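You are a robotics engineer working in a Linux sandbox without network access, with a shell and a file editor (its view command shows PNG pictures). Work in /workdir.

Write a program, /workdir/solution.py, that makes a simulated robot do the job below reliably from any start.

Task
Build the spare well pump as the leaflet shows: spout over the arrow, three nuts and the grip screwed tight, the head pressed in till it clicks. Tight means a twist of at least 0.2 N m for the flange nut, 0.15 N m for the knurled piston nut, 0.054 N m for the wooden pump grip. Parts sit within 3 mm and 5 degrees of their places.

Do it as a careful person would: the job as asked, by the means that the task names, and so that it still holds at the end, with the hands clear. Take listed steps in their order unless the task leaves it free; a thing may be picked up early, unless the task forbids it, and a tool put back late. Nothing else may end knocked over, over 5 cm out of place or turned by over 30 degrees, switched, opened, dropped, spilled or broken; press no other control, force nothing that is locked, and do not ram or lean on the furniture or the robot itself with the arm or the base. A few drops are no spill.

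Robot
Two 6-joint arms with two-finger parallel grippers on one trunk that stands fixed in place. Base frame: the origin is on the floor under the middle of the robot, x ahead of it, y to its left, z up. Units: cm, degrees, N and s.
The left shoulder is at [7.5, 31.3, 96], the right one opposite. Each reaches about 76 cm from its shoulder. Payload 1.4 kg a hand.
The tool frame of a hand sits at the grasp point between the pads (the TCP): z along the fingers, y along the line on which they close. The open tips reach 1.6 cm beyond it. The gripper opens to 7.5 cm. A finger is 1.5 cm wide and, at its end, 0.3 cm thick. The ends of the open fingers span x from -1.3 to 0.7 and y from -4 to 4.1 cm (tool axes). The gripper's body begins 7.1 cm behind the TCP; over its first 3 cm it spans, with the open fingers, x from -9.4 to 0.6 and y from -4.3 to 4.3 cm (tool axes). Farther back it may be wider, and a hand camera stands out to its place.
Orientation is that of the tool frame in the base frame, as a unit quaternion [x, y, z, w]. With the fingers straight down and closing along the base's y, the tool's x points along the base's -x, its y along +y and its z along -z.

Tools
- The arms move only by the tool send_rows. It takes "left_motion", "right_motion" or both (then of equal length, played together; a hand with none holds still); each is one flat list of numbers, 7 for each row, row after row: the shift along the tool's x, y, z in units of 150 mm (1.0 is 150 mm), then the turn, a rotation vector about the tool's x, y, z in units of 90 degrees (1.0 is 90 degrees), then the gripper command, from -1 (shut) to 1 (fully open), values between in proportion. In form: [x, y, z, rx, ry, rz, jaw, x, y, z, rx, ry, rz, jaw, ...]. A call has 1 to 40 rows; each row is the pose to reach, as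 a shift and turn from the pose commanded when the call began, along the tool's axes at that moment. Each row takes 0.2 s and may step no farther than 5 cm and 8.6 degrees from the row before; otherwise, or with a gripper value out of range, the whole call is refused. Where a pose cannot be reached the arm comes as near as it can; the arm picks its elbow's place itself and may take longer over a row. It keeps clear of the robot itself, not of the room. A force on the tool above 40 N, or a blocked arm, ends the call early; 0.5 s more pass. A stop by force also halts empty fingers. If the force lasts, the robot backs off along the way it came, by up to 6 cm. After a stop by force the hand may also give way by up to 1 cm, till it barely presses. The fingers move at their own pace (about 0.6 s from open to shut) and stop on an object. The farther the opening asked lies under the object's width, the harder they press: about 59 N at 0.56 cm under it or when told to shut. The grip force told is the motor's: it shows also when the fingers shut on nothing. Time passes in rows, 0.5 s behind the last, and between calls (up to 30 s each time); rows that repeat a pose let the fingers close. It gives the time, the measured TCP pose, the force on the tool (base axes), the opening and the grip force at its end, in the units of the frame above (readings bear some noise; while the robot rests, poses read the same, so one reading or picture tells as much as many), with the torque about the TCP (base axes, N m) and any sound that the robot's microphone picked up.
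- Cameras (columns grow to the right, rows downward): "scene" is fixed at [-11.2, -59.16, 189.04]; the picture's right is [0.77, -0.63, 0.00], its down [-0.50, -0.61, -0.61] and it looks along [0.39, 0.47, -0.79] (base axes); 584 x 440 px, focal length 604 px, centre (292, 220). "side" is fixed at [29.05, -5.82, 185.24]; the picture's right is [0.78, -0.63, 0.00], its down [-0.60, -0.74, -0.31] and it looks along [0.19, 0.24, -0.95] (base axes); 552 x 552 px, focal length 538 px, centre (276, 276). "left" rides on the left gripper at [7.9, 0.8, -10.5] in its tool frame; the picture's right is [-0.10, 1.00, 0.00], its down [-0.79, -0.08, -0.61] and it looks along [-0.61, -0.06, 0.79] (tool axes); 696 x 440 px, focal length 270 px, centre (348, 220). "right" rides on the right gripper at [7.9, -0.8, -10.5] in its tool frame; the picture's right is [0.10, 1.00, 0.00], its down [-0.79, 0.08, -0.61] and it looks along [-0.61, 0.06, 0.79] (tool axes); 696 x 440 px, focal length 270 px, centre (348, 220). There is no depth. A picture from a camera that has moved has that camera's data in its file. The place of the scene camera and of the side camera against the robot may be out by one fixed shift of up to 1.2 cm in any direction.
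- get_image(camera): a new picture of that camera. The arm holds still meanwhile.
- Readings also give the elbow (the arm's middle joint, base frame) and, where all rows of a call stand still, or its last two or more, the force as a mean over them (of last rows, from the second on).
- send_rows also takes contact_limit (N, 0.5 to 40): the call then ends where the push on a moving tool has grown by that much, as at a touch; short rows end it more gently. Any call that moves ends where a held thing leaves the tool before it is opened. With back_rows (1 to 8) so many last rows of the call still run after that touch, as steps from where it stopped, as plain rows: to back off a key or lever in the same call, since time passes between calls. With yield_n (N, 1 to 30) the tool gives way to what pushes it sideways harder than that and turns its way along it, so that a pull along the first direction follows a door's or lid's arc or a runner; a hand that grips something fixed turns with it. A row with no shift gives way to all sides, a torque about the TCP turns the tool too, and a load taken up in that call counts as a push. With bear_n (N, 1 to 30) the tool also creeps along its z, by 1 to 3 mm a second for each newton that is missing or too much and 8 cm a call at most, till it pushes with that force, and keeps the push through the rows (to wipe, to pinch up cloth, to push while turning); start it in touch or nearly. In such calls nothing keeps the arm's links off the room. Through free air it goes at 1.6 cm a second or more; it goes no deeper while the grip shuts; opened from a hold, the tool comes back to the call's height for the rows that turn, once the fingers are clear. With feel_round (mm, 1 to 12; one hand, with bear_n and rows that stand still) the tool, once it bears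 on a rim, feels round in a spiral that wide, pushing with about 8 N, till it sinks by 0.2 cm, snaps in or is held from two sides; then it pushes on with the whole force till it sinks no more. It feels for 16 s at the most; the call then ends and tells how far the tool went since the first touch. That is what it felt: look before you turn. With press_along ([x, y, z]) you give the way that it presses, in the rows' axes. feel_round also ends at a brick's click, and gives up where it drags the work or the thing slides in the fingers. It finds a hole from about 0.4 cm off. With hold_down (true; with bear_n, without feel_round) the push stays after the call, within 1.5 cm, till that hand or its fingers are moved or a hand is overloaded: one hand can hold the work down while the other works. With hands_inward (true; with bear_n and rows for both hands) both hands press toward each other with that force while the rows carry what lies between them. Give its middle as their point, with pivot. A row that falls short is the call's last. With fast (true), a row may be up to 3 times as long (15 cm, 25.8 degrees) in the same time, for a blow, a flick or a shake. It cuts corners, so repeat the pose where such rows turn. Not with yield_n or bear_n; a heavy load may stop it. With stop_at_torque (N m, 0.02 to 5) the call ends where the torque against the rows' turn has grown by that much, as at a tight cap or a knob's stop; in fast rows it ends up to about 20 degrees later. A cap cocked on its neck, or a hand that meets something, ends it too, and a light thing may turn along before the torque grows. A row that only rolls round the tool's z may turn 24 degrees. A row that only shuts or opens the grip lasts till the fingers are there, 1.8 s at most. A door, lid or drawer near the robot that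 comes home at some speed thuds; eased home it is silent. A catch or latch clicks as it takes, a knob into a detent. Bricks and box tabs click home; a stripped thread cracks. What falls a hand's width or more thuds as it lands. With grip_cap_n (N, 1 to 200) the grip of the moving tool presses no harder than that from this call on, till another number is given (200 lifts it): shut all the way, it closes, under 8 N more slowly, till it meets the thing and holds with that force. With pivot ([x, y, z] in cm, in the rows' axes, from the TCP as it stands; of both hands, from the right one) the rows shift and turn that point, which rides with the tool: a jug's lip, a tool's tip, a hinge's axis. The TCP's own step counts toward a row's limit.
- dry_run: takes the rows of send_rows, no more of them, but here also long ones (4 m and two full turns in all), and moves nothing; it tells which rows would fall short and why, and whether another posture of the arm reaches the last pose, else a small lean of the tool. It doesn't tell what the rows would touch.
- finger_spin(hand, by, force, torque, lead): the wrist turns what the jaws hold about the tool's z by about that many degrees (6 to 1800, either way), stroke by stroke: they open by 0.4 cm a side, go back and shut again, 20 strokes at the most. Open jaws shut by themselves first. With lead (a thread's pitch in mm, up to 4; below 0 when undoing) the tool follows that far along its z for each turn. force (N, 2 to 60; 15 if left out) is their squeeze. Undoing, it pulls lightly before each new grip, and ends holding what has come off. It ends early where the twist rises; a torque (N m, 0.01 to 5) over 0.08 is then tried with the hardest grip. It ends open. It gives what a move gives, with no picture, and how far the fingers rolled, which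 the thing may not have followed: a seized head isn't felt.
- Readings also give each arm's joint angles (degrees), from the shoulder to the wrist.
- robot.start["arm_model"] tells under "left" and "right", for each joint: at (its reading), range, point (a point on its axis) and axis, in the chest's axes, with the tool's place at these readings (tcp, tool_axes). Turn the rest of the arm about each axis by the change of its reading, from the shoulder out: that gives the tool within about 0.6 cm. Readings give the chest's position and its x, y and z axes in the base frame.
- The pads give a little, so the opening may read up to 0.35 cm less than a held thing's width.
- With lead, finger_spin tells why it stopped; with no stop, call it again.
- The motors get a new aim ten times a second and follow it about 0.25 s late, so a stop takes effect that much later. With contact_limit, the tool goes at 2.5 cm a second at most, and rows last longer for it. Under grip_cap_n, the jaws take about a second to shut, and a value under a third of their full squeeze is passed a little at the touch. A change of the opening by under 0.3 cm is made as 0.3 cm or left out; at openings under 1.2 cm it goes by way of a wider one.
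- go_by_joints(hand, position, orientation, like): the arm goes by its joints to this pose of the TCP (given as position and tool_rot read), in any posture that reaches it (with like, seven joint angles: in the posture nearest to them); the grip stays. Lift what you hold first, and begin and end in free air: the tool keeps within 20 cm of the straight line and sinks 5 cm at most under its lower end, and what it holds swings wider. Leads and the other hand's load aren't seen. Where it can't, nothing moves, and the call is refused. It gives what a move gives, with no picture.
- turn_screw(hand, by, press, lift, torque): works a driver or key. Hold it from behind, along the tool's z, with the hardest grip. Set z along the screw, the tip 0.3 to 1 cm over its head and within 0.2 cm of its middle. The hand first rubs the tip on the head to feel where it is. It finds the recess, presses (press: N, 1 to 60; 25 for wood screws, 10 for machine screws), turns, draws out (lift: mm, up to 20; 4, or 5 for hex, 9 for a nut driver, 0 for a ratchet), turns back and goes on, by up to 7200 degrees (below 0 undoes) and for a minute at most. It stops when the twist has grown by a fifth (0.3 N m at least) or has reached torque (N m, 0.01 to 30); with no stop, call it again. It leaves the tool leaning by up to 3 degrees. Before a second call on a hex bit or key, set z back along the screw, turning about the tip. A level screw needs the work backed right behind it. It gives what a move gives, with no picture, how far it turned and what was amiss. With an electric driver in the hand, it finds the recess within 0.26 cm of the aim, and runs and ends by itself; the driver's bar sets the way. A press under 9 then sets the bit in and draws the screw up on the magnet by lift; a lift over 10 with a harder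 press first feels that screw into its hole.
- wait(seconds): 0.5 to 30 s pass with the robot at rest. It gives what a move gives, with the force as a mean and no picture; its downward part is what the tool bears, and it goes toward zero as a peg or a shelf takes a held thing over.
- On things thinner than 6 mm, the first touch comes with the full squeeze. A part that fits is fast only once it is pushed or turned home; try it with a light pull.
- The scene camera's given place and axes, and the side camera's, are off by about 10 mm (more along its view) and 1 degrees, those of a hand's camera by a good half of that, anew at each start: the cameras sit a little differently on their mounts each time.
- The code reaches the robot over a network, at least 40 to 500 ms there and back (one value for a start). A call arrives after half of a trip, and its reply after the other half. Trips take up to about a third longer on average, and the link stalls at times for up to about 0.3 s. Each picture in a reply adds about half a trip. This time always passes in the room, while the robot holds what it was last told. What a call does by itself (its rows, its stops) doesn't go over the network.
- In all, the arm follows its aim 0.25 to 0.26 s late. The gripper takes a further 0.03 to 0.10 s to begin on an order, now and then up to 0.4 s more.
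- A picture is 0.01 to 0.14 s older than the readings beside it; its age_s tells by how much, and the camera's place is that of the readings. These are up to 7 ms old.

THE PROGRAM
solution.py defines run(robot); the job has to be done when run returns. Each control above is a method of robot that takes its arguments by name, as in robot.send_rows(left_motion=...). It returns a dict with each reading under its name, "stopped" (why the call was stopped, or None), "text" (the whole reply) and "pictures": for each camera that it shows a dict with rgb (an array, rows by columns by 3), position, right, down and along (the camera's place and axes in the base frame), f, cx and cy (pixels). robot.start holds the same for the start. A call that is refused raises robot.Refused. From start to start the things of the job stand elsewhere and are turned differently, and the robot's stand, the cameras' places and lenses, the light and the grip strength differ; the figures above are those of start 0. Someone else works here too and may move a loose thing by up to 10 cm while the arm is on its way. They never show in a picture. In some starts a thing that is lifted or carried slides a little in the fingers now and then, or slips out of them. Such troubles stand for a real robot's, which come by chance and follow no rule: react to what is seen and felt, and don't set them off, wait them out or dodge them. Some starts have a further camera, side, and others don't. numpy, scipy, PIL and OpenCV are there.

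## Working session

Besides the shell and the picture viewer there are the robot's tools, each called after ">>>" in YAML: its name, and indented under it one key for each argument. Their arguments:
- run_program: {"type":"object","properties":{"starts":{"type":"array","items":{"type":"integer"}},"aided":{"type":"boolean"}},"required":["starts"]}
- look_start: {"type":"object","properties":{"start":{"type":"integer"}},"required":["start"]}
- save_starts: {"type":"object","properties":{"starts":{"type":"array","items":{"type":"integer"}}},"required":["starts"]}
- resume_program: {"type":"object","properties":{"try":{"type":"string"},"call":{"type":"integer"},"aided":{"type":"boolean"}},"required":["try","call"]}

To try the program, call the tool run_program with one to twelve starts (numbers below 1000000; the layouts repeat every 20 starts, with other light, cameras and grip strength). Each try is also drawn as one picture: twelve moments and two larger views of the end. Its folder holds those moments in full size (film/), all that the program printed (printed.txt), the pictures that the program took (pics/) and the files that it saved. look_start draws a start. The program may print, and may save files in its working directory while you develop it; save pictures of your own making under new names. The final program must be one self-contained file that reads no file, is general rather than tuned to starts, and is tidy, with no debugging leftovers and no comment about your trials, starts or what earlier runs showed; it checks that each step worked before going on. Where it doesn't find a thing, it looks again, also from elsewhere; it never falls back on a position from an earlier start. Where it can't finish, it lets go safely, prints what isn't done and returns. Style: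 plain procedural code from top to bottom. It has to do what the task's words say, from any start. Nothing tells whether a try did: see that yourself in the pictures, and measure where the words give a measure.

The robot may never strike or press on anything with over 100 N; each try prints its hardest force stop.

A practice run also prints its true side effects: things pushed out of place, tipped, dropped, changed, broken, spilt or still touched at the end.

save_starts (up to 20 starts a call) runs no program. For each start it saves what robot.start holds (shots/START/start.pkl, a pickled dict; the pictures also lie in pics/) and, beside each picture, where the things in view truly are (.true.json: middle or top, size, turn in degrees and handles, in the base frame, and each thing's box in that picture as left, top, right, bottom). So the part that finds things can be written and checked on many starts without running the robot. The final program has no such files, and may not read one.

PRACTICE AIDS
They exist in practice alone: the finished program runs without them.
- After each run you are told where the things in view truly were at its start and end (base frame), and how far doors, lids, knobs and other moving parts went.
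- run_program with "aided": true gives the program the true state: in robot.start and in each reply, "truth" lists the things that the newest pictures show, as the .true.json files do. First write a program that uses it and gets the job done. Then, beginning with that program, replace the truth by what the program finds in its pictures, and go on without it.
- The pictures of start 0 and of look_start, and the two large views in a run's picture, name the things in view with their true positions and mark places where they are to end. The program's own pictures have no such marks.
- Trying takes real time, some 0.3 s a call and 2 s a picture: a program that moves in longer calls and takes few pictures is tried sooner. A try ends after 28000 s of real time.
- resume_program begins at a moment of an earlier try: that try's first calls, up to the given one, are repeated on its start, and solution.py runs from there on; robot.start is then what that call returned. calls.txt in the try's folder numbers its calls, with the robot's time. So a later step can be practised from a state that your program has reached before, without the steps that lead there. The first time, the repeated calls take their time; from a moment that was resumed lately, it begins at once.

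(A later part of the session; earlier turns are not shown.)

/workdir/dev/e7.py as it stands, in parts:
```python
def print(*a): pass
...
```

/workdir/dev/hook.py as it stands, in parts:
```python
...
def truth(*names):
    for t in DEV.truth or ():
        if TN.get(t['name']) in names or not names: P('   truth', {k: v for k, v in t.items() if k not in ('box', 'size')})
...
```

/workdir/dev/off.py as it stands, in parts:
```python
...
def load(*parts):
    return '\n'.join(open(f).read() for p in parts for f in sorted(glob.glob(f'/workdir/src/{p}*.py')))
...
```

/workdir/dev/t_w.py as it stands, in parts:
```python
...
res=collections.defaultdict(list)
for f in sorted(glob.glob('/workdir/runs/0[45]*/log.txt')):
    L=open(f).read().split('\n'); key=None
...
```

```bash
cd /workdir; cat src/c_arm.py src/d_estimate.py; cat dev/hook.py; cat mk.sh; cat dev/x7.py; cat dev/x9.py
```

```text
# ---------------------------------------------------------------- the arm

LINKS = (((0, 0, 0), 2, 0), ((2, 0, 0), 1, 0), ((0, 0, 26.4), 1, -90), ((24.5, 0, 6), 1, -90),
         ((0, 0, -7.4), 0, 0), ((0, 0, 0), 2, 0))
WRIST = np.array([-4.4, 0, -16.63])
WRIST_TO_TOOL = shift(*WRIST) @ turn(Y, 180)
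MASSES = (0.0, 1.4, 1.0, 0.45, 0.4, 0.8)
LENS = {hand: shift(7.9, 0.8 * s, -10.5) @ turn(Z, 90 + 5.61 * s) @ turn(X, -37.75) for hand, s in SIDE.items()}


def shoulder(hand):
    return np.array([6.0, 30 * SIDE[hand], 96.0])


def chain(hand, angles):
    """The tool's pose, each joint's twist per degree, and the torque that gravity puts on each joint."""
    T, points, axes = shift(*shoulder(hand)), [], []
    for (offset, axis, zero), angle in zip(LINKS, angles):
        T = T @ shift(*offset) @ turn(np.eye(3)[axis], angle + zero)
        points.append(T[:3, 3])
        axes.append(T[:3, axis])
    T, points, axes = T @ WRIST_TO_TOOL, np.array(points), np.array(axes)
    centres = np.vstack([(points[:5] + points[1:]) / 2, apply(T, (-4, 0, -9))])
    moments = np.cross(centres[None] - points[:, None], -0.0981 * Z) * np.triu(np.ones((6, 1)) * MASSES)[..., None]
    return T, np.radians(np.c_[np.cross(points, axes), axes].T), (moments.sum(1) * axes).sum(1)


def joints(hand, T):
    """Joint angles for one tool pose or many, and by how many degrees they stay inside their ranges."""
    R = T[..., :3, :3]
    wrist = T[..., :3, 3] + R @ WRIST - shoulder(hand)
    base = np.arctan2(wrist[..., 1], wrist[..., 0])
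    c, s = np.cos(base)[..., None], np.sin(base)[..., None]
    out, across, up = c * R[..., 0, :] + s * R[..., 1, :], c * R[..., 1, :] - s * R[..., 0, :], R[..., 2, :]
    tilt = np.arctan2(out[..., 2], up[..., 2]) % (2 * np.pi)
    swing = np.arcsin(across[..., 2].clip(-1, 1))
    c, s = -np.cos(tilt), -np.sin(tilt)
    roll = np.arctan2(-np.cos(swing) * across[..., 0] - np.sin(swing) * (s * out[..., 0] + c * up[..., 0]),
                      s * up[..., 0] - c * out[..., 0])
    r = np.hypot(wrist[..., 0], wrist[..., 1]) - 2 - 7.4 * np.sin(tilt)
    h = wrist[..., 2] - 7.4 * np.cos(tilt)
    span = np.hypot(r, h)
    bend = np.arccos(((span ** 2 - 26.4 ** 2 - 25.224 ** 2) / (2 * 26.4 * 25.224)).clip(-1, 1))
    lift = np.arctan2(r, h) - np.arctan2(25.224 * np.sin(bend), 26.4 + 25.224 * np.cos(bend))
    elbow = bend + np.radians(13.76)
    q = np.degrees(np.stack([base, lift, elbow, tilt - lift - elbow, swing, roll], -1))
    room = np.min(np.array([110, 88, 160, 88, 88, 118]) - np.abs(q), -1)
    return q, np.minimum(room, 5 * (51.3 - span))


def forearm(hand, T):
    """For many tool poses, points along the forearm and the wrist."""
    base, lift, elbow, wrist = np.radians(joints(hand, T)[0].T[:4])
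    out = np.c_[np.cos(base), np.sin(base), 0 * base]
    bend = shoulder(hand) + out * (2 + 26.4 * np.sin(lift))[:, None] + Z * 26.4 * np.cos(lift)[:, None]
    centre = T[:, :3, 3] + T[:, :3, :3] @ WRIST
    tilt = (lift + elbow + wrist)[:, None]
    joint = centre - 7.4 * (out * np.sin(tilt) + Z * np.cos(tilt))
    return np.stack([joint + share * (bend - joint) for share in (0, 0.25, 0.5, 0.75, 1)], 1)


def aim(point, heading, pitch):
    """A tool pose with level jaws; its fingers lean from straight down by pitch, toward heading."""
    return shift(*point) @ turn(Z, heading) @ turn(Y, 180 - pitch)


# ---------------------------------------------------------------- the filter

FRAMES = ('left lens', 'right lens', 'board') + PARTS
# An arm's unknowns: joint offsets, play that changes as it moves, bending per N m, and the shift of its base.
ARM_GUESS = np.r_[np.zeros(12), 0, 0.04, 0.08, 0.25, 0.3, 0, np.zeros(3)]
PLAY = np.array([0.04, 0.04, 0.06, 0.12, 0.12, 0.2])
ARM_DOUBT = np.r_[0.5, 0.5, 0.5, 3, 3, 3, PLAY, 0.001, 0.03, 0.04, 0.15, 0.15, 0.15, 1, 1, 1]
SLOTS = {hand: slice(21 * i, 21 * i + 21) for i, hand in enumerate(HANDS)}
SLOTS.update({name: slice(42 + 6 * i, 48 + 6 * i) for i, name in enumerate(FRAMES)})
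UNKNOWNS = 42 + 6 * len(FRAMES)


def start_filter(start):
    world.doubt = np.diag(np.r_[ARM_DOUBT, ARM_DOUBT, np.ones(UNKNOWNS - 42)] ** 2)
    world.errors = {hand: ARM_GUESS.copy() for hand in HANDS}
    world.frames, world.read, world.gap, world.wood, world.covered = {}, {}, {}, {}, set()
    for hand in HANDS:
        world.read[hand], world.gap[hand] = read_pose(start, hand), start[hand + '_finger_gap']
        set_frame(hand + ' lens', hand, LENS[hand], (0.45, 0.45, 0.9, 0.5, 0.5, 0.5))


def read_pose(reply, hand):
    T = shift(*reply[hand + '_position'])
    T[:3, :3] = Rotation.from_quat(reply[hand + '_tool_rot']).as_matrix()
    return T


def note_pose(hand, read):
    """Takes in a hand's new reading; the farther it went, the less is known of the play in its joints."""
    moved = step_of(inverse(world.read[hand]) @ read)
    keep = np.exp(-(norm(moved[:3]) + norm(moved[3:]) / 3) / 25)
    play = np.arange(6, 12) + SLOTS[hand].start
    world.errors[hand][6:12] *= keep
    world.doubt[play] *= keep
    world.doubt[:, play] *= keep
    world.doubt[play, play] += (1 - keep ** 2) * PLAY ** 2
    world.read[hand] = read


def true_tool(hand, read, errors):
    q = joints(hand, read)[0]
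    ideal, _, torque = chain(hand, q)
    T, axes, _ = chain(hand, q + errors[:6] + errors[6:12] + errors[12:18] * torque)
    return shift(*errors[18:]) @ T @ inverse(ideal) @ read, np.c_[axes, axes, axes * torque, np.eye(6, 3)]


def reading_for(hand, T):
    """The pose that the arm has to read so that its tool truly is at T."""
    errors = world.errors[hand]
    T = shift(*-errors[18:]) @ T
    q = joints(hand, T)[0]
    ideal, _, torque = chain(hand, q)
    return chain(hand, q - errors[:6] - errors[6:12] - errors[12:18] * torque)[0] @ inverse(ideal) @ T


def locate(name, change=np.zeros(UNKNOWNS), known=None):
    """A frame's pose after a change of the unknowns, and its twist per unit of each unknown."""
    known = {} if known is None else known
    if name not in known:
        if name is None:
            T, J = np.eye(4), np.zeros((6, UNKNOWNS))
        elif name in HANDS:
            J = np.zeros((6, UNKNOWNS))
            T, J[:, SLOTS[name]] = true_tool(name, world.read[name], world.errors[name] + change[SLOTS[name]])
        else:
            T, J = locate(world.frames[name].parent, change, known)
            T, J = T @ world.frames[name].T @ pose(change[SLOTS[name]]), J.copy()
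            J[:, SLOTS[name]] = twists(T)
        known[name] = T, J
    return known[name]


def where(name):
    return locate(name)[0]


def set_frame(name, parent, T, doubt):
    world.frames[name] = SimpleNamespace(parent=parent, T=T)
    world.doubt[SLOTS[name]] = 0
    world.doubt[:, SLOTS[name]] = 0
    loosen(name, doubt)


def loosen(name, doubt, axes=None, company=()):
    """Allows that a thing has moved a little along and about its own axes, or the given ones, alone or in company."""
    spread, ways = np.zeros((UNKNOWNS, 6)), twists(where(name) if axes is None else axes) * doubt
    for mover in (name, *company):
        spread[SLOTS[mover]] = np.linalg.solve(twists(where(mover)), ways)
    world.doubt += spread @ spread.T


def things_may_slide(amount):
    """Allows that the foot has slid on the board, and the board with its load on the table."""
    if 'foot' in world.frames:
        doubt = np.array((0.1, 0.1, 0, 0, 0, 0.7)) * amount
        loosen('foot', doubt)
        loosen('board', doubt * (1, 1, 0, 0, 0, 0.2), None,
               [name for name in PARTS if name in world.frames and world.frames[name].parent is None])


def attach(name, parent):
    """Lets a thing ride with another parent from now on."""
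    (T, J), (P, K) = locate(name), locate(parent)
    F = np.eye(UNKNOWNS)
    F[SLOTS[name]] = np.linalg.solve(twists(T), J - K)
    world.doubt = F @ world.doubt @ F.T
    world.frames[name] = SimpleNamespace(parent=parent, T=inverse(P) @ T)


def commit(change, information):
    world.doubt = np.linalg.solve(np.eye(UNKNOWNS) + world.doubt @ information, world.doubt)
    world.doubt = (world.doubt + world.doubt.T) / 2
    for hand in HANDS:
        world.errors[hand] += change[SLOTS[hand]]
    for name, frame in world.frames.items():
        frame.T = frame.T @ pose(change[SLOTS[name]])


def learn(rows, misses, doubts):
    """Takes in measurements other than pictures: rows of a Jacobian, each with its miss and its doubt."""
    rows = np.array(rows) / np.array(doubts)[:, None]
    information = rows.T @ rows
    pull = rows.T @ (np.array(misses) / doubts)
    commit(np.linalg.solve(np.eye(UNKNOWNS) + world.doubt @ information, world.doubt @ pull), information)


def point_rows(name, point, other):
    """How a point that rides with one frame moves against another frame, per unit of each unknown."""
    return np.c_[np.eye(3), np.cross(point, np.eye(3)).T * -1] @ (locate(name)[1] - locate(other)[1])



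# ================= dev hooks
import pickle, os, time, json
np.set_printoptions(precision=2, suppress=True, linewidth=200)
DEV = SimpleNamespace(calls=0, log=None, truth=None, n=0, save=True, t0=time.time(), cap=4800, fails=99)
TN={'pump foot':'foot','rubber gasket':'gasket','brass poppet':'poppet','pump barrel':'barrel','pump piston':'piston','leather seal':'seal','flange nut':'nut','knurled piston nut':'knurl','pump head':'head','wooden pump grip':'grip','pump board':'board'}
def L(*a):
    if DEV.log is None: DEV.log = open('log.txt', 'w')
    print(*a, file=DEV.log, flush=True)
def P(*a):
    print(*a); L(*a)
def extra(r):
    return [l for l in r['text'].split('\n') if l.strip() and not l.startswith(('t:', 'left_', 'right_', 'chest', 'left joints allow', 'right joints allow', 'stops so far', 'stopped in'))]
def hp(T):
    return f'({T[0,3]:.2f} {T[1,3]:.2f} {T[2,3]:.2f} h{heading_of(T):.1f} p{between(T[:3,2],-Z):.1f} r{np.degrees(np.arcsin(T[2,1])):.1f})'
class Rob:
    def __init__(s, r): s.r = r; s.start = r.start; s.Refused = r.Refused
    def __getattr__(s, n):
        f = getattr(s.r, n)
        def g(**k):
            DEV.calls += 1
            if time.time() - DEV.t0 > DEV.cap: P('dev: real-time cap'); raise Stop()
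            r = f(**k); DEV.last = r
            if 'truth' in r and r['truth']: DEV.truth = r['truth']
            if n == 'get_image': DEV.pic = r['pictures'][k['camera']]
            return r
        return g
_send = send
def send(legs, **o):
    try: d = _send(legs, **o)
    except Trouble as e:
        r = world.reply; L(f"#{DEV.calls} SLIP", e, r['stopped'], extra(r), *[f"{h[0]} {hp(where(h))} g{r[h+'_finger_gap']}/{r[h+'_grip_force']}" for h in legs]); raise
    r = world.reply
    for h, rows in legs.items():
        e = world.read[h] @ inverse(rows[-1][0])
        L(f"#{DEV.calls} t{r['t']:.0f} {h[0]} n{len(rows)} {hp(where(h))} lag{world.read[h][:3,3]-rows[-1][0][:3,3]} {step_of(e)[3:].round(1)} F{r[h+'_force']} T{r[h+'_wrist_torque']} g{r[h+'_finger_gap']}/{r[h+'_grip_force']}", o or '', r['stopped'] or '', extra(r) or '')
    return d
def draw(view, k=2):
    im = cv2.resize((view.rgb[:,:,::-1]**0.8*255).astype(np.uint8), None, fx=k, fy=k, interpolation=cv2.INTER_CUBIC)
    bodies = scene_bodies({})
    for (body,T),(idx,o) in zip(bodies, visible_edges(view,bodies,bodies)):
        if body is CARRIAGE or not len(idx): continue
        for u in trace(view,body,T,idx).pixels: cv2.circle(im,tuple(((u+0.5)*k-0.5).round().astype(int)),1,(0,255,0),-1)
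    return im[::-1,::-1].copy()
def rep(r): return ' '.join(f'{n[:4]}:{v.size:.0f}/{v.met*100:.0f}'+(f'/t{v.tint*100:.0f}!' if poor(v) else '') for n,v in r.items() if v.size>60 or n in HANDS)
def pp(T): return f'({T[0,3]:.2f} {T[1,3]:.2f} {T[2,3]:.2f} tilt{between(T[:3,2],Z):.1f}@{bearing(T[:3,2]):.0f} yaw{bearing(T[:3,0]):.1f})'
_look = look
def look(hand):
    before = where(hand); bh = {n: where(n) for h in HANDS for n in carried(h)[:1] if n in SEATS}
    v = _look(hand)
    L(f'#{DEV.calls} look {hand[0]} dT{step_of(inverse(before)@where(hand))}', rep(v.report), '|', *[f'{n} d{where(n)[:3,3]-T[:3,3]} off{where(n)[:3,3]-entry(n)} tilt{between(where(n)[:3,2],Z):.1f}' for n,T in bh.items()])
    if DEV.save: cv2.imwrite(f'o{DEV.calls:04d}.jpg', draw(v))
    return v
def truth(*names):
    for t in DEV.truth or ():
        if TN.get(t['name']) in names or not names: P('   truth', {k: v for k, v in t.items() if k not in ('box', 'size')})
def checkpoint(tag):
    d = dict(vars(world)); d.pop('robot'); d['calls'] = DEV.calls
    pickle.dump(d, open(f'ck_{tag}.pkl', 'wb')); P(f"== {tag} call {DEV.calls} t {world.reply['t']:.0f} real {time.time()-DEV.t0:.0f}")
def restore(robot, path):
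    d = pickle.load(open('/workdir/runs/' + path, 'rb')); DEV.calls = d.pop('calls'); vars(world).update(d); world.robot = Rob(robot); note(robot.start); world.grasp = getattr(world, 'grasp', {})
def snap(cam):
    world.robot.get_image(camera=cam)
_picture = picture
def picture(hand):
    d = dict(vars(world)); d.pop('robot'); d['reply'] = {k: v for k, v in d['reply'].items() if k != 'pictures'}
    d.pop('views', None); d.pop('done', None)
    state = pickle.dumps(d)
    v = _picture(hand)
    if DEV.save:
        pic = dict(DEV.pic); pic['rgb'] = cv2.imencode('.png', np.asarray(pic['rgb']), [cv2.IMWRITE_PNG_COMPRESSION, 1])[1]
        pickle.dump((hand, state, pic), open(f's{DEV.calls:04d}.pkl', 'wb'))
    return v
def rel(n, b='foot'): P(n, 'on', b, pp(inverse(where(b)) @ where(n)))

def _logged(name, fmt):
    f = globals()[name]
    def g(*a, **k):
        L(f'>> {name}', fmt(*a)); return f(*a, **k)
    globals()[name] = g
_logged('reach', lambda h, k, hold: f'{h} {k} {hp(where(GRASPS[k].part) @ hold)}')
_logged('drag', lambda k, w, h, hold: f'{k} {w} {h} foot {pp(where("foot"))} guess {pp(dragged(where("foot"), k, w)[-1])}')
_logged('find_foot', lambda h, g, s: f'guess {pp(g)}')
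_logged('begin_strokes', lambda h, j: f'{h} {j.key} {j.first} {j.last} p{between(j.hold[:3,2],-Z):.0f}')
_logged('set_down', lambda h, *a: f'{h} {world.grasp[h].part}')
_logged('park', lambda h, *a: h)
_logged('watch', lambda h, *a: h)
_logged('face_knurl', lambda: '')
_logged('enter', lambda h, n, *a: f'{h} {n}')
_logged('sinks', lambda h, n, hd, d: f'{h} {n} {d}')
_hs = hard_stroke
def hard_stroke(h, j, e):
    v = _hs(h, j, e); L(f'>> felt {h} {j.key} {v:.2f}'); return v
_tg = twist_grip
def twist_grip(h, o):
    v = _tg(h, o); L(f'>> felt {h} grip {v:.2f}'); return v
_nd = nudged
def nudged(v, n, s):
    r = _nd(v, n, s)
    if r: L('>> nudged', r)
    return r
_logged('free_hands', lambda: '')
_logged('search', lambda n, v: n)
_logged('expect', lambda n, *v: n + ' ' + ' '.join(f'{x.report[n].size:.0f}/{x.report[n].met:.2f}/{x.report[n].tint:.2f}' for x in v if n in x.report))
_logged('lay', lambda n, T: f'{n} {pp(T)}')
_logged('seat', lambda n, d, *a: f'{n} {d:.2f}')
_survey = survey
def survey(views):
    _survey(views)
    for n in PARTS:
        if n in world.frames: L('   ', n, pp(where(n)), world.frames[n].parent, world.misses[n] or '')
    checkpoint(f'survey{world.surveys}')
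def _step(i, step):
    f = step.action
    def g():
        L(f'>>>> {step.label}')
        try: f()
        except Exception as e:
            import traceback; L('!!!!', repr(e), [x.name for x in traceback.extract_tb(e.__traceback__) if x.name != 'g'])
            if isinstance(e, Trouble) and world.failures[step.label] + 1 >= DEV.fails: P('dev: stop after', repr(e)); raise Stop()
            raise
        if step.part in SEATS: L('   ', step.part, f'depth {depth_of(step.part):.2f}', pp(inverse(where('foot')) @ where(step.part)))
        checkpoint(f's{i}', i)
        if i == DEV.stop: raise Stop()
    step.action = g
class Stop(Exception): pass
DEV.stop = 99
for _i, _s in enumerate(STEPS): _step(_i, _s)
def checkpoint(tag, i=None):
    d = dict(vars(world)); d.pop('robot'); d['calls'] = DEV.calls
    d['reply'] = {k: v for k, v in d['reply'].items() if k != 'pictures'}
    d['done'] = [STEPS.index(s) for s in world.done] + ([i] if i is not None else [])
    d['grasp'] = {h: [k for k in GRASPS if GRASPS[k] is g][0] for h, g in world.grasp.items()}
    pickle.dump(d, open(f'ck_{tag}.pkl', 'wb')); L(f"== {tag} call {DEV.calls} t {world.reply['t']:.0f} real {time.time()-DEV.t0:.0f}")
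def restore(robot, path):
    d = pickle.load(open('/workdir/runs/' + path, 'rb')); DEV.calls = d.pop('calls'); vars(world).update(d); world.robot = Rob(robot); note(robot.start)
    world.racks = getattr(world, 'racks', None) or {n: T for n, (b, T) in zip(('gasket', 'grip'), world.fixtures)}; world.track = getattr(world, 'track', [])
    world.done = [STEPS[i] for i in world.done]; world.grasp = {h: GRASPS[k] for h, k in world.grasp.items()}
_run = run
def full(robot, stop=99, resume=None):
    global begin
    DEV.stop = stop
    if resume:
        begin = lambda r: restore(robot, resume)
    try: _run(Rob(robot))
    except Stop: pass
    print(f"t {world.reply['t']:.0f} calls {DEV.calls} real {time.time()-DEV.t0:.0f}")
#!/bin/bash
cd /workdir; cat src/[a-z]*.py dev/hook.py dev/$1.py > solution.py; python -m py_compile solution.py
def run(robot):
    DEV.fails=4; full(robot)
def tip(name, tilt, i):
    taker = choose_hold(name, where(name), SEATS[name].pitches[:1] + (25,))
    if not taker: P('no hold', name); return
    hand, hold = taker
    pick(hand, name, hold)
    grasp = world.grasp[hand]; H = inverse(world.frames[name].T)
    spots = [s for s in spare_spots(name) if inside_board(s) > 7 and all(norm(s - d) > 9 for d in DEV.drops)]
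    for height in (3.5, 5, 7, 10, 13):
        for spot in spots[:25]:
            poses = np.array([shift(*spot) @ shift(z=height) @ turn(Z, a) @ turn(unit(np.cross(Z, apply(turn(Z, b), X))), tilt) @ shift(*-grasp.point) @ H
                              for a in range(0, 360, 20) for b in range(0, 360, 30)])
            free = clearance(hand, poses, grasp.opening, obstacles([name]), other=where(OTHER[hand]))
            free = np.where(np.abs(poses[:, 2, 1]) < 0.8, free, -1)
            for k in np.argsort(-free)[:2]:
                if free[k] > 0.8 and gets_to(hand, poses[k], None):
                    release(hand); set_jaws(hand, grasp.opening, 3, grip_cap_n=200); DEV.drops.append(spot)
                    del world.frames[name]; P('dropped', name, tilt, height, spot.round(1), DEV.calls)
                    go(hand, shift(z=5) @ where(hand)); return
    P('no drop', name); set_down(hand)
def run(robot):
    robot = Rob(robot); begin(robot); DEV.drops = []
    survey(look_round()); world.site = where('foot')[:3, 3]
    k = int(abs(robot.start['left_position'][0]) * 100 + abs(robot.start['right_position'][1]) * 37) % 4
    angles = {'nut1': (55, 90, 150, 120), 'nut2': (150, 50, 90, 160), 'poppet': (70, 120, 100, 130), 'knurl': (160, 90, 150, 60),
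              'seal': (150, 130, 90, 150), 'head': (130, 150, 150, 90), 'grip': (60, 40, 70, 30), 'gasket': (10, 20, 5, 10)}
    P('k', k)
    for i, name in enumerate(angles):
        try: tip(name, angles[name][k], i)
        except Trouble as e:
            P('trouble', name, e); free_hands()
    checkpoint('dropped')
    views = look_round(); digest_again(views); checkpoint('looked')
    snap('scene'); T = DEV.truth; pickle.dump(T, open('truth.pkl', 'wb')); truth()
    for t in T:
        if TN[t['name']] not in world.frames and (TN[t['name']] != 'nut' or 1) and TN[t['name']] != 'board':
            p = np.array(t['centre']) - world.errors['left'][18:] * 0
            hand = 'left' if p[1] > 0 else 'right'
            try:
                park(OTHER[hand]); watch(hand, p); v = look(hand); P('close', TN[t['name']], DEV.calls, p)
                watch(hand, p, unit((p - v.T[:3, 3]) * (1, 1, 0))); look(hand); P('close', TN[t['name']], DEV.calls, p)
            except Trouble as e: P('trouble', e)
    park_both(); print('real', time.time() - DEV.t0)
```

```bash
cd /workdir; cat dev/t_lost.py dev/t_shot.py dev/off.py; for s in 6 12 11 18; do echo == $s; grep -v "^ *truth" runs/059_start$s/printed.txt | head -50; done; python - <<'E'
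import pickle
for t in pickle.load(open('/workdir/runs/059_start6/truth.pkl','rb')): print(t)
E
```

```text
exec(open('/workdir/dev/t_shot.py').read().split("if __name__")[0])
def views_of(run,a,b):
    ns=shots(run,a,b); vs=[reshot(run,ns[0])]+[nextshot(run,n) for n in ns[1:]]; return vs
if __name__=='__main__':
    run,a,b,name=sys.argv[1],int(sys.argv[2]),int(sys.argv[3]),sys.argv[4]
    vs=views_of(run,a,b); print(len(vs),'last',pp(where(name)))
    things_may_slide(2); digest_again(vs)
    for v in vs: paint(v)
    parts=[(SHAPES[n],where(n)) for n in world.frames if n in SHAPES and n!=name]
    masks=[uncovered(v,parts+v.hands) for v in vs]
    t=time.time(); c=sorted(scan(name,vs,masks),key=lambda e:-e[0]); print(time.time()-t)
    for s,T in c: print(round(s,2),pp(T))
    tiles=[]
    for s,T in c[:4]:
        row=[]
        for v in vs:
            u=project(v,T[:3,3])[0]; im=cv2.copyMakeBorder((v.rgb[:,:,::-1]*255).astype(np.uint8),40,40,40,40,0)
            x,y=int(np.clip(u[0],0,695)),int(np.clip(u[1],0,439)); row.append(cv2.resize(im[y:y+80,x:x+80][::-1,::-1],(200,200)))
        tiles.append(np.hstack(row))
    cv2.imwrite('/workdir/v/a.png',np.vstack(tiles))
exec(open('/workdir/dev/off.py').read())
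def reshot(run,n):
    d=(glob.glob(f'/workdir/runs/{run}') or sorted(glob.glob(f'/workdir/runs/{run}*')))[-1]
    hand,st,pic=shot(f'{d}/s{int(n):04d}.pkl'); vars(world).update(st)
    world.grasp={h:(GRASPS[g] if isinstance(g,str) else g) for h,g in getattr(world,'grasp',{}).items()}
    SHAPES['gasket']=gasket_shape(next((world.gap[h]/6.16 for h,g in world.grasp.items() if g.part=='gasket'),1))
    v=new_view(hand,pic); paint(v); return v
def nextshot(run,n):
    hand,st,pic=shot(f'/workdir/runs/{run}/s{int(n):04d}.pkl')
    for h in HANDS: note_pose(h,st['read'][h])
    world.gap=st['gap']; v=new_view(hand,pic); paint(v); return v
def shots(run,a,b): return [n for n in sorted(int(f[-8:-4]) for f in glob.glob(f'/workdir/runs/{run}/s0*.pkl')) if a<=n<=b]
if __name__=='__main__':
  ims=[]
  for n in sys.argv[2:]:
    v=reshot(sys.argv[1],n); t0=time.time(); r=digest(v); print(n,f'{time.time()-t0:.1f}s',rep(r))
    for h,g in world.grasp.items(): print('   ',h,g.part,'tilt',round(between(where(g.part)[:3,2],Z),1),apply(world.frames[g.part].T,g.point)-g.pads)
    ims.append(draw(v)[100:700,400:1000])
  cv2.imwrite('/workdir/v/a.png',np.hstack(ims))
import pickle,glob,sys,os,time
def load(*parts):
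    return '\n'.join(open(f).read() for p in parts for f in sorted(glob.glob(f'/workdir/src/{p}*.py')))
exec(compile(load('[a-z]'),'sol','exec'))
np.set_printoptions(precision=2, suppress=True, linewidth=180)
TN={'pump foot':'foot','rubber gasket':'gasket','brass poppet':'poppet','pump barrel':'barrel','pump piston':'piston','leather seal':'seal','flange nut':'nut','knurled piston nut':'knurl','pump head':'head','wooden pump grip':'grip','pump board':'board'}
MID={'foot':(-0.7,0,3.2),'gasket':(0,0,.15),'poppet':(0,0,1.62),'barrel':(2.65,0,6.22),'piston':(0,0,8.25),'seal':(0,0,.7),'nut':(0,0,.8),'knurl':(0,0,1.3),'head':(0,0,1.38),'grip':(0,0,1.94),'board':(0,0,0)}
def truth_poses(L):
    out={}
    for t in L:
        n=TN[t['name']]; T=shift(*t['centre'])@turn(Z,t['yaw']-90)@shift(*-np.array(MID[n]))
        if n=='nut':
            n='nut1' if 'nut1' not in out or norm(out['nut1'][0][:3,3]-T[:3,3])<0.5 else 'nut2'
        out[n]=(T,t.get('tilt',0))
    if 'head' in out and 'gasket' in out and 'board' not in out:
        G=out['gasket'][0]; B=G@shift(-10,29,-0.8); out['board']=(B,0)
    if 'board' in out and out['board'][0][0,0]<0: out['board']=(out['board'][0]@turn(Z,180),0)
    return out
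def draw(view,names=None,k=2,gamma=1):
    im=cv2.resize((view.rgb[:,:,::-1]**gamma*255).astype(np.uint8),None,fx=k,fy=k,interpolation=cv2.INTER_CUBIC)
    bodies=scene_bodies({})
    for (body,T),(idx,o) in zip(bodies,visible_edges(view,bodies,bodies)):
        if body is CARRIAGE or not len(idx): continue
        for u in trace(view,body,T,idx).pixels: cv2.circle(im,tuple(((u+0.5)*k-0.5).round().astype(int)),0 if k<3 else 1,(0,255,0),-1)
    return im[::-1,::-1].copy()
def rep(r): return ' '.join(f'{n}:{v.size:.0f}/{v.met:.2f}/{v.tint:.2f}' for n,v in r.items())
def shot(f):
    hand,state,pic=pickle.load(open(f,'rb')); pic['rgb']=cv2.imdecode(pic['rgb'],1); return hand,pickle.loads(state),pic
def ck(path):
    d=pickle.load(open('/workdir/runs/'+path,'rb')); d.pop('calls'); vars(world).update(d)
def hp(T):
    return f'({T[0,3]:.2f} {T[1,3]:.2f} {T[2,3]:.2f} h{heading_of(T):.1f} p{between(T[:3,2],-Z):.1f} r{np.degrees(np.arcsin(T[2,1])):.1f})'
def pp(T): return f'({T[0,3]:.2f} {T[1,3]:.2f} {T[2,3]:.2f} tilt{between(T[:3,2],Z):.1f}@{bearing(T[:3,2]):.0f} yaw{bearing(T[:3,0]):.1f})'
== 6
k 0
dropped nut1 55 3.5 [42.5  9.8 73.2] 32
no drop nut2
dropped poppet 70 3.5 [42.7 22.3 73.2] 61
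no drop knurl
no drop seal
dropped head 130 13 [ 51.7 -25.4  73.2] 107
dropped grip 60 3.5 [57.1 -5.5 73.2] 120
no drop gasket
close poppet 161 [44.5 23.7 74.7]
close poppet 163 [44.5 23.7 74.7]
close nut 165 [45.3  8.4 74.3]
close nut 167 [45.3  8.4 74.3]
close nut 169 [41.1  5.1 74. ]
close nut 171 [41.1  5.1 74. ]
close head 174 [ 51.6 -28.5  74.9]
close head 176 [ 51.6 -28.5  74.9]
close grip 179 [56.7 -4.6 74.2]
close grip 183 [56.7 -4.6 74.2]
real 479.69245743751526
== 12
k 1
dropped nut1 90 3.5 [41.9 13.8 73.2] 32
dropped nut2 50 3.5 [39.3  3.8 73.2] 47
dropped poppet 120 10 [39.3 -6.2 73.2] 61
dropped knurl 90 3.5 [ 39.3 -18.6  73.2] 74
no drop seal
no drop head
dropped grip 40 3.5 [52.  13.8 73.2] 131
no drop gasket
close poppet 176 [39.2 -2.3 74.6]
close poppet 178 [39.2 -2.3 74.6]
close nut 182 [37.9  3.9 74. ]
close nut 184 [37.9  3.9 74. ]
close nut 186 [42.4 15.2 74.4]
close nut 188 [42.4 15.2 74.4]
close knurl 192 [ 40.  -18.9  74.4]
close knurl 194 [ 40.  -18.9  74.4]
close grip 198 [46.3 17.4 74.2]
close grip 200 [46.3 17.4 74.2]
real 434.19983887672424
== 11
k 2
no drop nut1
trouble nut2 the nut2 is not where it should be
dropped poppet 100 7 [46.  29.2 73.2] 56
no drop knurl
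dropped seal 90 3.5 [42.8 -8.4 73.2] 86
no drop head
dropped grip 70 3.5 [ 53.  -11.   73.2] 117
no drop gasket
close poppet 156 [46.8 31.3 74.7]
close poppet 158 [46.8 31.3 74.7]
close seal 162 [46.7 -6.3 73.9]
close seal 164 [46.7 -6.3 73.9]
close nut 168 [43.3  2.7 74. ]
close nut 170 [43.3  2.7 74. ]
close nut 172 [40.8 21.8 74. ]
close nut 174 [40.8 21.8 74. ]
close grip 179 [ 62.4 -13.4  74.2]
close grip 181 [ 62.4 -13.4  74.2]
real 431.3951680660248
== 18
k 3
dropped nut1 120 10 [ 43.5 -11.7  73.2] 38
no drop nut2
no drop poppet
dropped knurl 60 3.5 [ 48.4 -31.6  73.2] 88
no drop seal
dropped head 90 3.5 [ 58.3 -36.8  73.2] 119
dropped grip 30 3.5 [49.1 13.3 73.2] 134
no drop gasket
close nut 175 [ 43.7 -11.1  74. ]
close nut 177 [ 43.7 -11.1  74. ]
close nut 182 [42.   6.5 74. ]
close nut 185 [42.   6.5 74. ]
close knurl 189 [ 49.9 -31.2  74.4]
close knurl 191 [ 49.9 -31.2  74.4]
close head 194 [ 59.4 -35.9  76.1]
close head 197 [ 59.4 -35.9  76.1]
close grip 201 [51.6 13.7 75.3]
close grip 203 [51.6 13.7 75.3]
real 444.18809700012207
{'name': 'pump foot', 'centre': [56.4, 14.6, 76.4], 'size': [20.0, 13.8, 6.4], 'yaw': 83.0, 'tilt': 0, 'foot_top_z': [73.2, 79.6]}
{'name': 'rubber gasket', 'centre': [41.6, 37.1, 74.1], 'size': [15.8, 6.0, 0.3], 'yaw': -92.0, 'tilt': 0, 'foot_top_z': [74.0, 74.3]}
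{'name': 'brass poppet', 'centre': [44.5, 23.7, 74.7], 'size': [3.1, 3.1, 3.3], 'yaw': -62.0, 'tilt': 68, 'foot_top_z': [72.0, 77.3]}
{'name': 'pump barrel', 'centre': [55.0, 36.7, 79.4], 'size': [15.8, 11.3, 12.5], 'yaw': -91.0, 'tilt': 0, 'foot_top_z': [73.2, 85.7]}
{'name': 'pump piston', 'centre': [45.6, -10.3, 81.4], 'size': [4.1, 4.1, 16.5], 'yaw': 76.0, 'tilt': 0, 'foot_top_z': [73.2, 89.7]}
{'name': 'leather seal', 'centre': [55.6, -15.3, 73.9], 'size': [4.3, 4.3, 1.4], 'yaw': 150.0, 'tilt': 0, 'foot_top_z': [73.2, 74.6]}
{'name': 'flange nut', 'centre': [45.3, 8.4, 74.3], 'size': [2.7, 2.7, 1.6], 'yaw': 109.0, 'tilt': 45, 'foot_top_z': [72.5, 76.1]}
{'name': 'flange nut', 'centre': [41.1, 5.1, 74.0], 'size': [2.7, 2.7, 1.6], 'yaw': 149.0, 'tilt': 0, 'foot_top_z': [73.2, 74.8]}
{'name': 'knurled piston nut', 'centre': [38.2, -4.8, 74.5], 'size': [2.5, 2.5, 2.6], 'yaw': -157.0, 'tilt': 0, 'foot_top_z': [73.2, 75.8]}
{'name': 'pump head', 'centre': [51.6, -28.5, 74.9], 'size': [5.8, 5.8, 2.8], 'yaw': -174.0, 'tilt': 148, 'foot_top_z': [71.7, 78.1]}
{'name': 'wooden pump grip', 'centre': [56.7, -4.6, 74.2], 'size': [9.0, 2.2, 3.9], 'yaw': 132.0, 'tilt': 86, 'foot_top_z': [73.0, 75.5]}
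```

```bash
cd /workdir; cat dev/mock.py; cat src/k_foot.py; cat dev/t_find.py
```

```text
exec(open('/workdir/dev/off.py').read())
from lay import layout
import traceback
class Refused(Exception): pass
class Fake:
    Refused=Refused
    def __init__(s,st):
        s.start=st; s.T={h:read_pose(st,h) for h in HANDS}; s.gap=dict.fromkeys(HANDS,7.5); s.t=0; s.calls=0; s.looks=0; s.low=9
    def send_rows(s,**k):
        s.calls+=1; r=dict(stopped=None,text='')
        for h in HANDS:
            m=k.get(h+'_motion')
            if m:
                m=np.array(m).reshape(-1,7)
                if len(m)>40: raise Refused('too many rows')
                prev=np.eye(4); f=3 if k.get('fast') else 1
                for row in m:
                    P=pose(row[:6]*(15,15,15,90,90,90)); d=step_of(inverse(prev)@P); prev=P
                    if norm(d[:3])>5*f or norm(d[3:])>8.6*f or abs(row[6])>1: raise Refused(f'step {d}')
                    room=joints(h,s.T[h]@P)[1]
                    if room<-1: print('   out of reach',h,hp(s.T[h]@P),room); r['text']+='out of reach'; break
                    last=P
                s.T[h]=s.T[h]@last if room>=-1 else s.T[h]; g=(m[-1,6]+1)/2*7.5; n=len(m)
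                w=world.grasp[h].width if h in world.grasp else getattr(s,'expect_w',{}).get(h,0)
                s.gap[h]=max(g,w-0.15) if not (h in world.grasp and world.grasp[h].part=='gasket') else g
        s.t+=0.2*n+0.7
        for h in HANDS:
            r[h+'_position']=s.T[h][:3,3]; r[h+'_tool_rot']=Rotation.from_matrix(s.T[h][:3,:3]).as_quat(); r[h+'_finger_gap']=s.gap[h]
            r[h+'_grip_force']=6; r[h+'_force']=[0,0,0]; r[h+'_wrist_torque']=[0,0,0.35 if s.gap[h]<0.05 else 0]
        return r
ARM_GUESS[:]=0; GIVE[:]=0
good=SimpleNamespace(size=100,met=1,tint=1,vague=False)
class All(dict):
    def __contains__(s,k): return True
    def __getitem__(s,k): return good
    def get(s,k): return good
def look(hand):
    world.robot.looks+=1; world.robot.t+=0.6; return SimpleNamespace(report=All(),hand=hand)
picture=look
def find_foot(hand,guess,stud): lay('foot',guess); world.robot.looks+=1
def find_on_seat(name,views): seat(name,SEATS[name].rest,np.ones(6)*0.1)
_shut=shut_on
def shut_on(hand,grasp,squeeze):
    world.robot.expect_w={hand:grasp.width}; _shut(hand,grasp,squeeze); world.robot.expect_w={}
_three=three_strokes
def three_strokes(jobs):
    _three(jobs)
    for j in jobs.values():
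        if j.key!='neck': seat(j.key,min(depth_of(j.key)+(j.first-j.last)*3*0.85/360*0.15,SEATS[j.key].home),np.ones(6)*0.1)
def twist_grip(hand,holder,_f=twist_grip): _f(hand,holder); return 1
def push(hand,st,_f=push):
    world.clicked|=norm(st[0][2])>24; return _f(hand,st)
_sq=square_grip
def square_grip(h,j):
    _sq(h,j); MOVED.append('sq%.0f'%((bearing(where('foot')[:3,0])-bearing(where('grip')[:3,0])+90)%180-90))
def wrap_log(name,fmt):
    f=globals()[name]
    def g(*a,**k):
        if V: print('     ',name,fmt(*a))
        return f(*a,**k)
    globals()[name]=g
V='-v' in sys.argv
wrap_log('reach',lambda h,k,hold:f'{h} {k} {hp(where(GRASPS[k].part)@hold)}')
wrap_log('drag',lambda k,w,h,hold:f'{k} {w} {h} foot {where("foot")[:2,3]} {bearing(where("foot")[:3,0]):.0f}')
wrap_log('begin_strokes',lambda h,j:f'{h} {j.key} {j.first} {j.last} p{between(j.hold[:3,2],-Z):.0f}')
_sd=set_down
def set_down(h,*a):
    n=world.grasp[h].part; _sd(h,*a); MOVED.append(n[:4]+'(%.0f,%.0f)'%tuple(where(n)[:2,3])+'L'*int(where(n)[2,2]<0.5))
    if V: print('      set_down',MOVED[-1])
_dr=drag
def drag(*a): _dr(*a); MOVED.append('D'+a[2][0])
MOVED=[]
_en=enter
def enter(h,n,hd):
    if n[:3]=='nut' and hd*SIDE[h]>-20: MOVED.append(f'{n}{h[0]}@{hd:.0f}')
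    _en(h,n,hd)
wrap_log('park',lambda h,*a:h)
def setup(s):
    st=pickle.load(open(f'/workdir/shots/{s}/start.pkl','rb')); begin(Fake(st)); L=layout(s); TP=truth_poses(L)
    set_frame('board',None,TP['board'][0],np.zeros(6)); world.frames['board'].T[2,3]=BOARD_TOP
    for n in PARTS:
        T,tilt=TP[n]
        if tilt>50:
            t=[t for t in L if TN[t['name']]==n][0]; T=shift(*t['centre'])@turn(Z,185 if n=='knurl' else -89)@turn(Y,tilt)@shift(*-np.array(MID[n]))
            if n=='piston' and inside_board(T[:3,3])>inside_board(apply(T,(0,0,16))) and '-f' in sys.argv: T=turn(Z,180,t['centre'])@T
        elif tilt>5:
            c=apply(T,MID[n]); loc=apply(inverse(TP['board'][0]),c); out=TP['board'][0][:3,:3]@(np.array([np.sign(loc[0]),0,0]) if 16-abs(loc[0])<42-abs(loc[1]) else np.array([0,np.sign(loc[1]),0]))
            T=turn(np.cross(Z,out),tilt,c)@T
        lay(n,T)
    world.racks={n:where(n) for n in ('gasket','grip')}; world.surveys=1
if __name__=='__main__':
  last=int(os.environ.get('N',99))
  for s in [int(a) for a in sys.argv[1:] if a.isdigit()] or range(20):
    MOVED.clear(); setup(s); t0=time.time(); out=[]
    try:
        step=STEPS[0]; park_both()
        for step in STEPS[:last]:
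            t=world.robot.t
            if V: print('  ',step.label)
            step.action(); out.append(round(world.robot.t-t))
        park_both(); print(s,'ok',*MOVED,f"foot {where('foot')[:2,3]} {bearing(where('foot')[:3,0]):.0f} t{world.robot.t:.0f} calls {world.robot.calls} looks {world.robot.looks} cpu {time.time()-t0:.0f}",flush=True)
    except (Trouble,Refused) as e:
        print(s,'FAIL',*MOVED,step.label,e,[f.name for f in traceback.extract_tb(e.__traceback__)[1:]],f"foot {where('foot')[:2,3]} {bearing(where('foot')[:3,0]):.0f}",flush=True)


# ---------------------------------------------------------------- bringing the foot within reach of both hands

# Drawn by a stud, the foot turns about a point this far along the line of its studs; the pull that it takes.
TRAIL, PULL = 18.0, 11.0


def strain(points):
    """How far a place for the foot is outside of where both hands work at ease."""
    far = np.max([norm((points - shoulder(hand))[..., :2]) for hand in HANDS], 0)
    return np.max([far - 56.5, points[..., 0] - 52.5, 50.5 - points[..., 0], 0 * far], 0)


def foot_goal():
    """The nearest handy pose at which the foot is free on the board, its arrow toward the robot."""
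    outline = SHAPES['foot'].at[::10] * (-1, -1, 0)
    bodies = obstacles(['foot', *SMALL_PARTS, *carried('foot')]) + racks()
    spots = grid(np.arange(46, 70), np.arange(-12, 25), BOARD_TOP)
    for spot in spots[np.argsort(4 * strain(spots) + norm(spots - where('foot')[:3, 3]))]:
        if inside_board(outline + spot).min() > 0 and distance(outline + spot + 2 * Z, bodies, 6).min() > 4.5:
            return shift(*spot) @ turn(Z, 180)
    raise Trouble('there is no room for the foot')


def dragged(T, key, way):
    """The poses through which the foot goes when a stud is drawn along a straight way."""
    poses, count = [T], int(norm(way)) + 1
    for _ in range(count):
        stud = apply(poses[-1], GRASPS[key].point)
        line = unit((stud - poses[-1][:3, 3]) * (1, 1, 0))
        angle = np.degrees(np.cross(line, way / count)[2] / TRAIL)
        poses.append(shift(*way / count) @ turn(Z, angle, stud) @ poses[-1])
    return poses


def next_drag(T, goal):
    """Which stud to draw next and along what way, or None if the foot is near enough to its goal."""
    skew = wrap(bearing(goal[:3, 0]) - bearing(T[:3, 0]))
    near = norm((goal - T)[:2, 3])
    if abs(skew) < 10 and (near < 1.5 or near < 4 and strain(T[:3, 3]) < 2):
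        return None
    ahead = goal @ turn(Z, np.clip(skew, -50, 50) - skew)
    ways = {key: (apply(ahead, GRASPS[key].point) - apply(T, GRASPS[key].point)) * (1, 1, 0) for key in ('stud1', 'stud2')}
    for key, way in ways.items():
        across = np.cross(Z, unit((apply(T, GRASPS[key].point) - T[:3, 3]) * (1, 1, 0)))
        way += across * np.clip(skew / 15, -5, 5) * (abs(skew) > 30)
    key = max(ways, key=lambda key: norm(ways[key]))
    return key, ways[key] * min(1, 12 / norm(ways[key]))


def foot_track(goal):
    poses = [where('foot')]
    for _ in range(20):
        drag = next_drag(poses[-1], goal)
        if drag:
            poses += dragged(poses[-1], *drag)[2::2]
    return [(SHAPES['foot'], T) for T in poses + [goal]]


def off_track(name, track):
    """Tells whether a part is out of the way of the foot, and, if it is the standing piston, of the hands."""
    points = apply(where(name), SHAPES[name].at[::5])
    points[:, 2] = BOARD_TOP + 0.7
    if name == 'piston' and where(name)[2, 2] > 0.5:
        return distance(points, track, 9).min() > 5 and norm((lanes() - where(name)[:3, 3])[:, :2]).min() > 7.5
    return distance(points, track, 9).min() > 2


def at_brink(name):
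    """Tells whether a part lies off the board's near edge, where the table ends and a jolt may throw it down."""
    return apply(inverse(where('board')) @ where(name), MARKS[name][1])[0] < -15.8


def find_foot(hand, guess, stud):
    """Finds how the foot has turned about the stud by which it was drawn."""
    view, moves = picture(hand), grid(*[np.arange(-1.5, 1.6, 0.3)] * 2, 0)
    turned = [turn(Z, angle, stud) @ guess for angle in range(-24, 25, 3)]
    masked = [(view, uncovered(view, view.hands))]
    scores = np.array([match(SHAPES['foot'], T, moves, masked, 0.15) for T in turned])
    i, j = np.unravel_index(scores.argmax(), scores.shape)
    lay('foot', shift(*moves[j]) @ turned[i])
    view.report = digest(view)
    expect('foot', view)


def plan_drag(goal):
    """The stud, the way, the hand and the hold for the next drag, or None."""
    key, way = next_drag(where('foot'), goal)
    other = 'stud1' if key == 'stud2' else 'stud2'
    for key, way in ((key, way), (key, way / 2), (other, 6 * unit((goal - where('foot'))[:3, 3]))):
        poses, point = dragged(where('foot'), key, way), GRASPS[key].point

        def rate(hand, holds):
            return np.min([clearance(hand, shift(*apply(T, point) - apply(poses[0], point)) @ poses[0] @ holds,
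                                     GRASPS[key].opening, obstacles(['foot']) + [(FAR_STUD[key], T)]) - 0.5
                           for T in (poses[0], poses[len(poses) // 2], poses[-1])], 0)

        taker = choose_hold(key, poses[0], (40, 30, 50, 60), rate)
        if taker:
            return key, way, *taker
    return None


def drag(key, way, hand, hold):
    reach(hand, key, hold)
    shut_on(hand, GRASPS[key], 200)
    start, stud = where(hand), apply(where('foot'), GRASPS[key].point)
    steps = np.linspace(0, 1, int(norm(way) / 0.7) + 2)
    for share, pull in ((steps[:1], PULL), (steps[1:], PULL), (steps[-1:], 0)):
        if not push(hand, [(shift(*way * s) @ start, stud + way * s, pull * unit(way)) for s in share]):
            break
    moved = (where(hand) - start)[:3, 3] * (1, 1, 0)
    set_jaws(hand, GRASPS[key].opening, 2)
    go(hand, shift(z=3) @ where(hand) @ shift(z=-5))
    find_foot(hand, dragged(where('foot'), key, moved)[-1], stud + moved)


def place_foot():
    goal = foot_goal()
    world.site = goal[:3, 3]
    for _ in range(30):
        track, there = foot_track(goal), not next_drag(where('foot'), goal)
        world.track = track[::3] + track[-1:]
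        blocking = [name for name in SMALL_PARTS
                    if not on_seat(name) and (at_brink(name) or not there and not off_track(name, track))]
        if blocking:
            name = min(blocking, key=lambda name: where(name)[0, 3] - 50 * (name == 'piston'))
            move_aside(name, partial(off_track, name, track))
        elif there:
            world.site, world.track = where('foot')[:3, 3], []
            return
        else:
            plan = make_way(partial(plan_drag, goal))
            if not plan:
                raise Trouble('the foot is out of reach')
            drag(*plan)
    raise Trouble('the foot does not get to its place')
from off import *
from lay import layout
out={}
for d in sorted(glob.glob('../runs/009_*')+glob.glob('../runs/007_*')):
    s=int(d.split('start')[1])
    if len(sys.argv)>1 and str(s) not in sys.argv: continue
    L=pickle.load(open(d+'/log.pkl','rb'))
    st=L[-1][1] if L[-1][0]=='start' else pickle.load(open(f'../shots/{s}/start.pkl','rb'))
    L=[l for l in L if l[0]!='start']; t0=time.time()
    begin(SimpleNamespace(start=st)); TP=truth_poses(layout(s%20)); V=[]
    for tag,r,last in L:
        h=list(r['pictures'])[0]
        for k in HANDS: note_pose(k,read_pose(last,k)); world.gap[k]=last[k+'_finger_gap']
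        v=new_view(h,r['pictures'][h]); paint(v); v.raw=r['pictures'][h]['rgb']
        V.append(v)
    t1=time.time(); survey(V); R=digest_again(V); t2=t3=time.time()
    B=TP['board'][0]@inverse(where('board')); txt=''
    for n in PARTS:
        if n not in world.frames: txt+=f' {n}:MISSING'; continue
        T=B@where(n); mid=MID[n.rstrip('12')]
        e=min(norm(apply(T,mid)-apply(TP[m][0],mid)) for m in TP if m.rstrip('12')==n.rstrip('12'))
        txt+=f' {n[:3]} {e:.2f}'+(f'/t{between(T[:3,2],Z):.0f}v{TP[n][1]}' if TP[n][1]>3 or between(T[:3,2],Z)>2 else '')+(f'/y{wrap(bearing(T[:3,0])-bearing(TP[n][0][:3,0])):.0f}' if n in('foot','barrel') else '')
    print(s,f'{t1-t0:.0f}+{t2-t1:.0f}+{t3-t2:.0f}s',txt); print('     poor:',[(i,n,round(float(x.met),2),round(float(x.tint),2)) for i,r in enumerate(R) for n,x in r.items() if poor(x)])
    print('     lens',*[step_of(inverse(LENS[h])@world.frames[h+' lens'].T) for h in HANDS],'fingers',np.array([r[v.hand].met for v,r in zip(V,R)]))
    out[s]=([dict(hand=v.hand,raw=v.raw,T=v.T,read=v.read[v.hand],gap=v.gap[v.hand],lens=world.frames[v.hand+' lens'].T.copy(),met=np.mean([x.met for x in r.values()])) for v,r in zip(V,R)],{n:where(n) for n in world.frames if n in SHAPES})
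    if len(sys.argv)>1:
        for i,v in enumerate(V): cv2.imwrite(f'../v/b{i}.png',draw(v))
```

```bash
cd /workdir; for f in runs/0[3-5]*_start*/log.txt; do grep -H -B3 "SLIP" $f | cut -c1-230 | sed 's/runs\///;s/\/log.txt//' ; done | grep -v look | head -90
```

```text
058_start102->> expect nut2 236/0.97/0.42
058_start102->> set_down left nut2
058_start102->> park right
058_start102:#117 SLIP the nut2 has slipped out of the left hand stopped in row 5 (left hand): the held thing left the tool; the commanded pose is now the measured one [] l (51.06 -2.06 77.87 h-29.9 p49.5 r-0.0) g0.0/
058_start109-#443 t684 r n2 (45.97 -17.07 79.38 h-54.4 p50.3 r0.1) lag[-0.06 -0.05 -0.14] [ 0.2  0.2 -0.2] F[2.0, 2.3, -3.3] T[0.04, -0.01, -0.03] g2.34/39.3   
058_start109->> expect knurl 229/0.92/0.64
058_start109:#445 SLIP the knurl has slipped out of the right hand stopped in row 8 (right hand): the held thing left the tool; the commanded pose is now the measured one ['heard: thud'] r (47.59 -5.73 93.39 h3.8 p49.
058_start116->> free_hands 
058_start116->> set_down right grip
058_start116->> park left
058_start116:#835 SLIP the grip has slipped out of the right hand stopped in row 1 (right hand): the held thing left the tool; the commanded pose is now the measured one [] r (41.38 -19.82 79.87 h90.2 p46.9 r0.6) g0.0
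```

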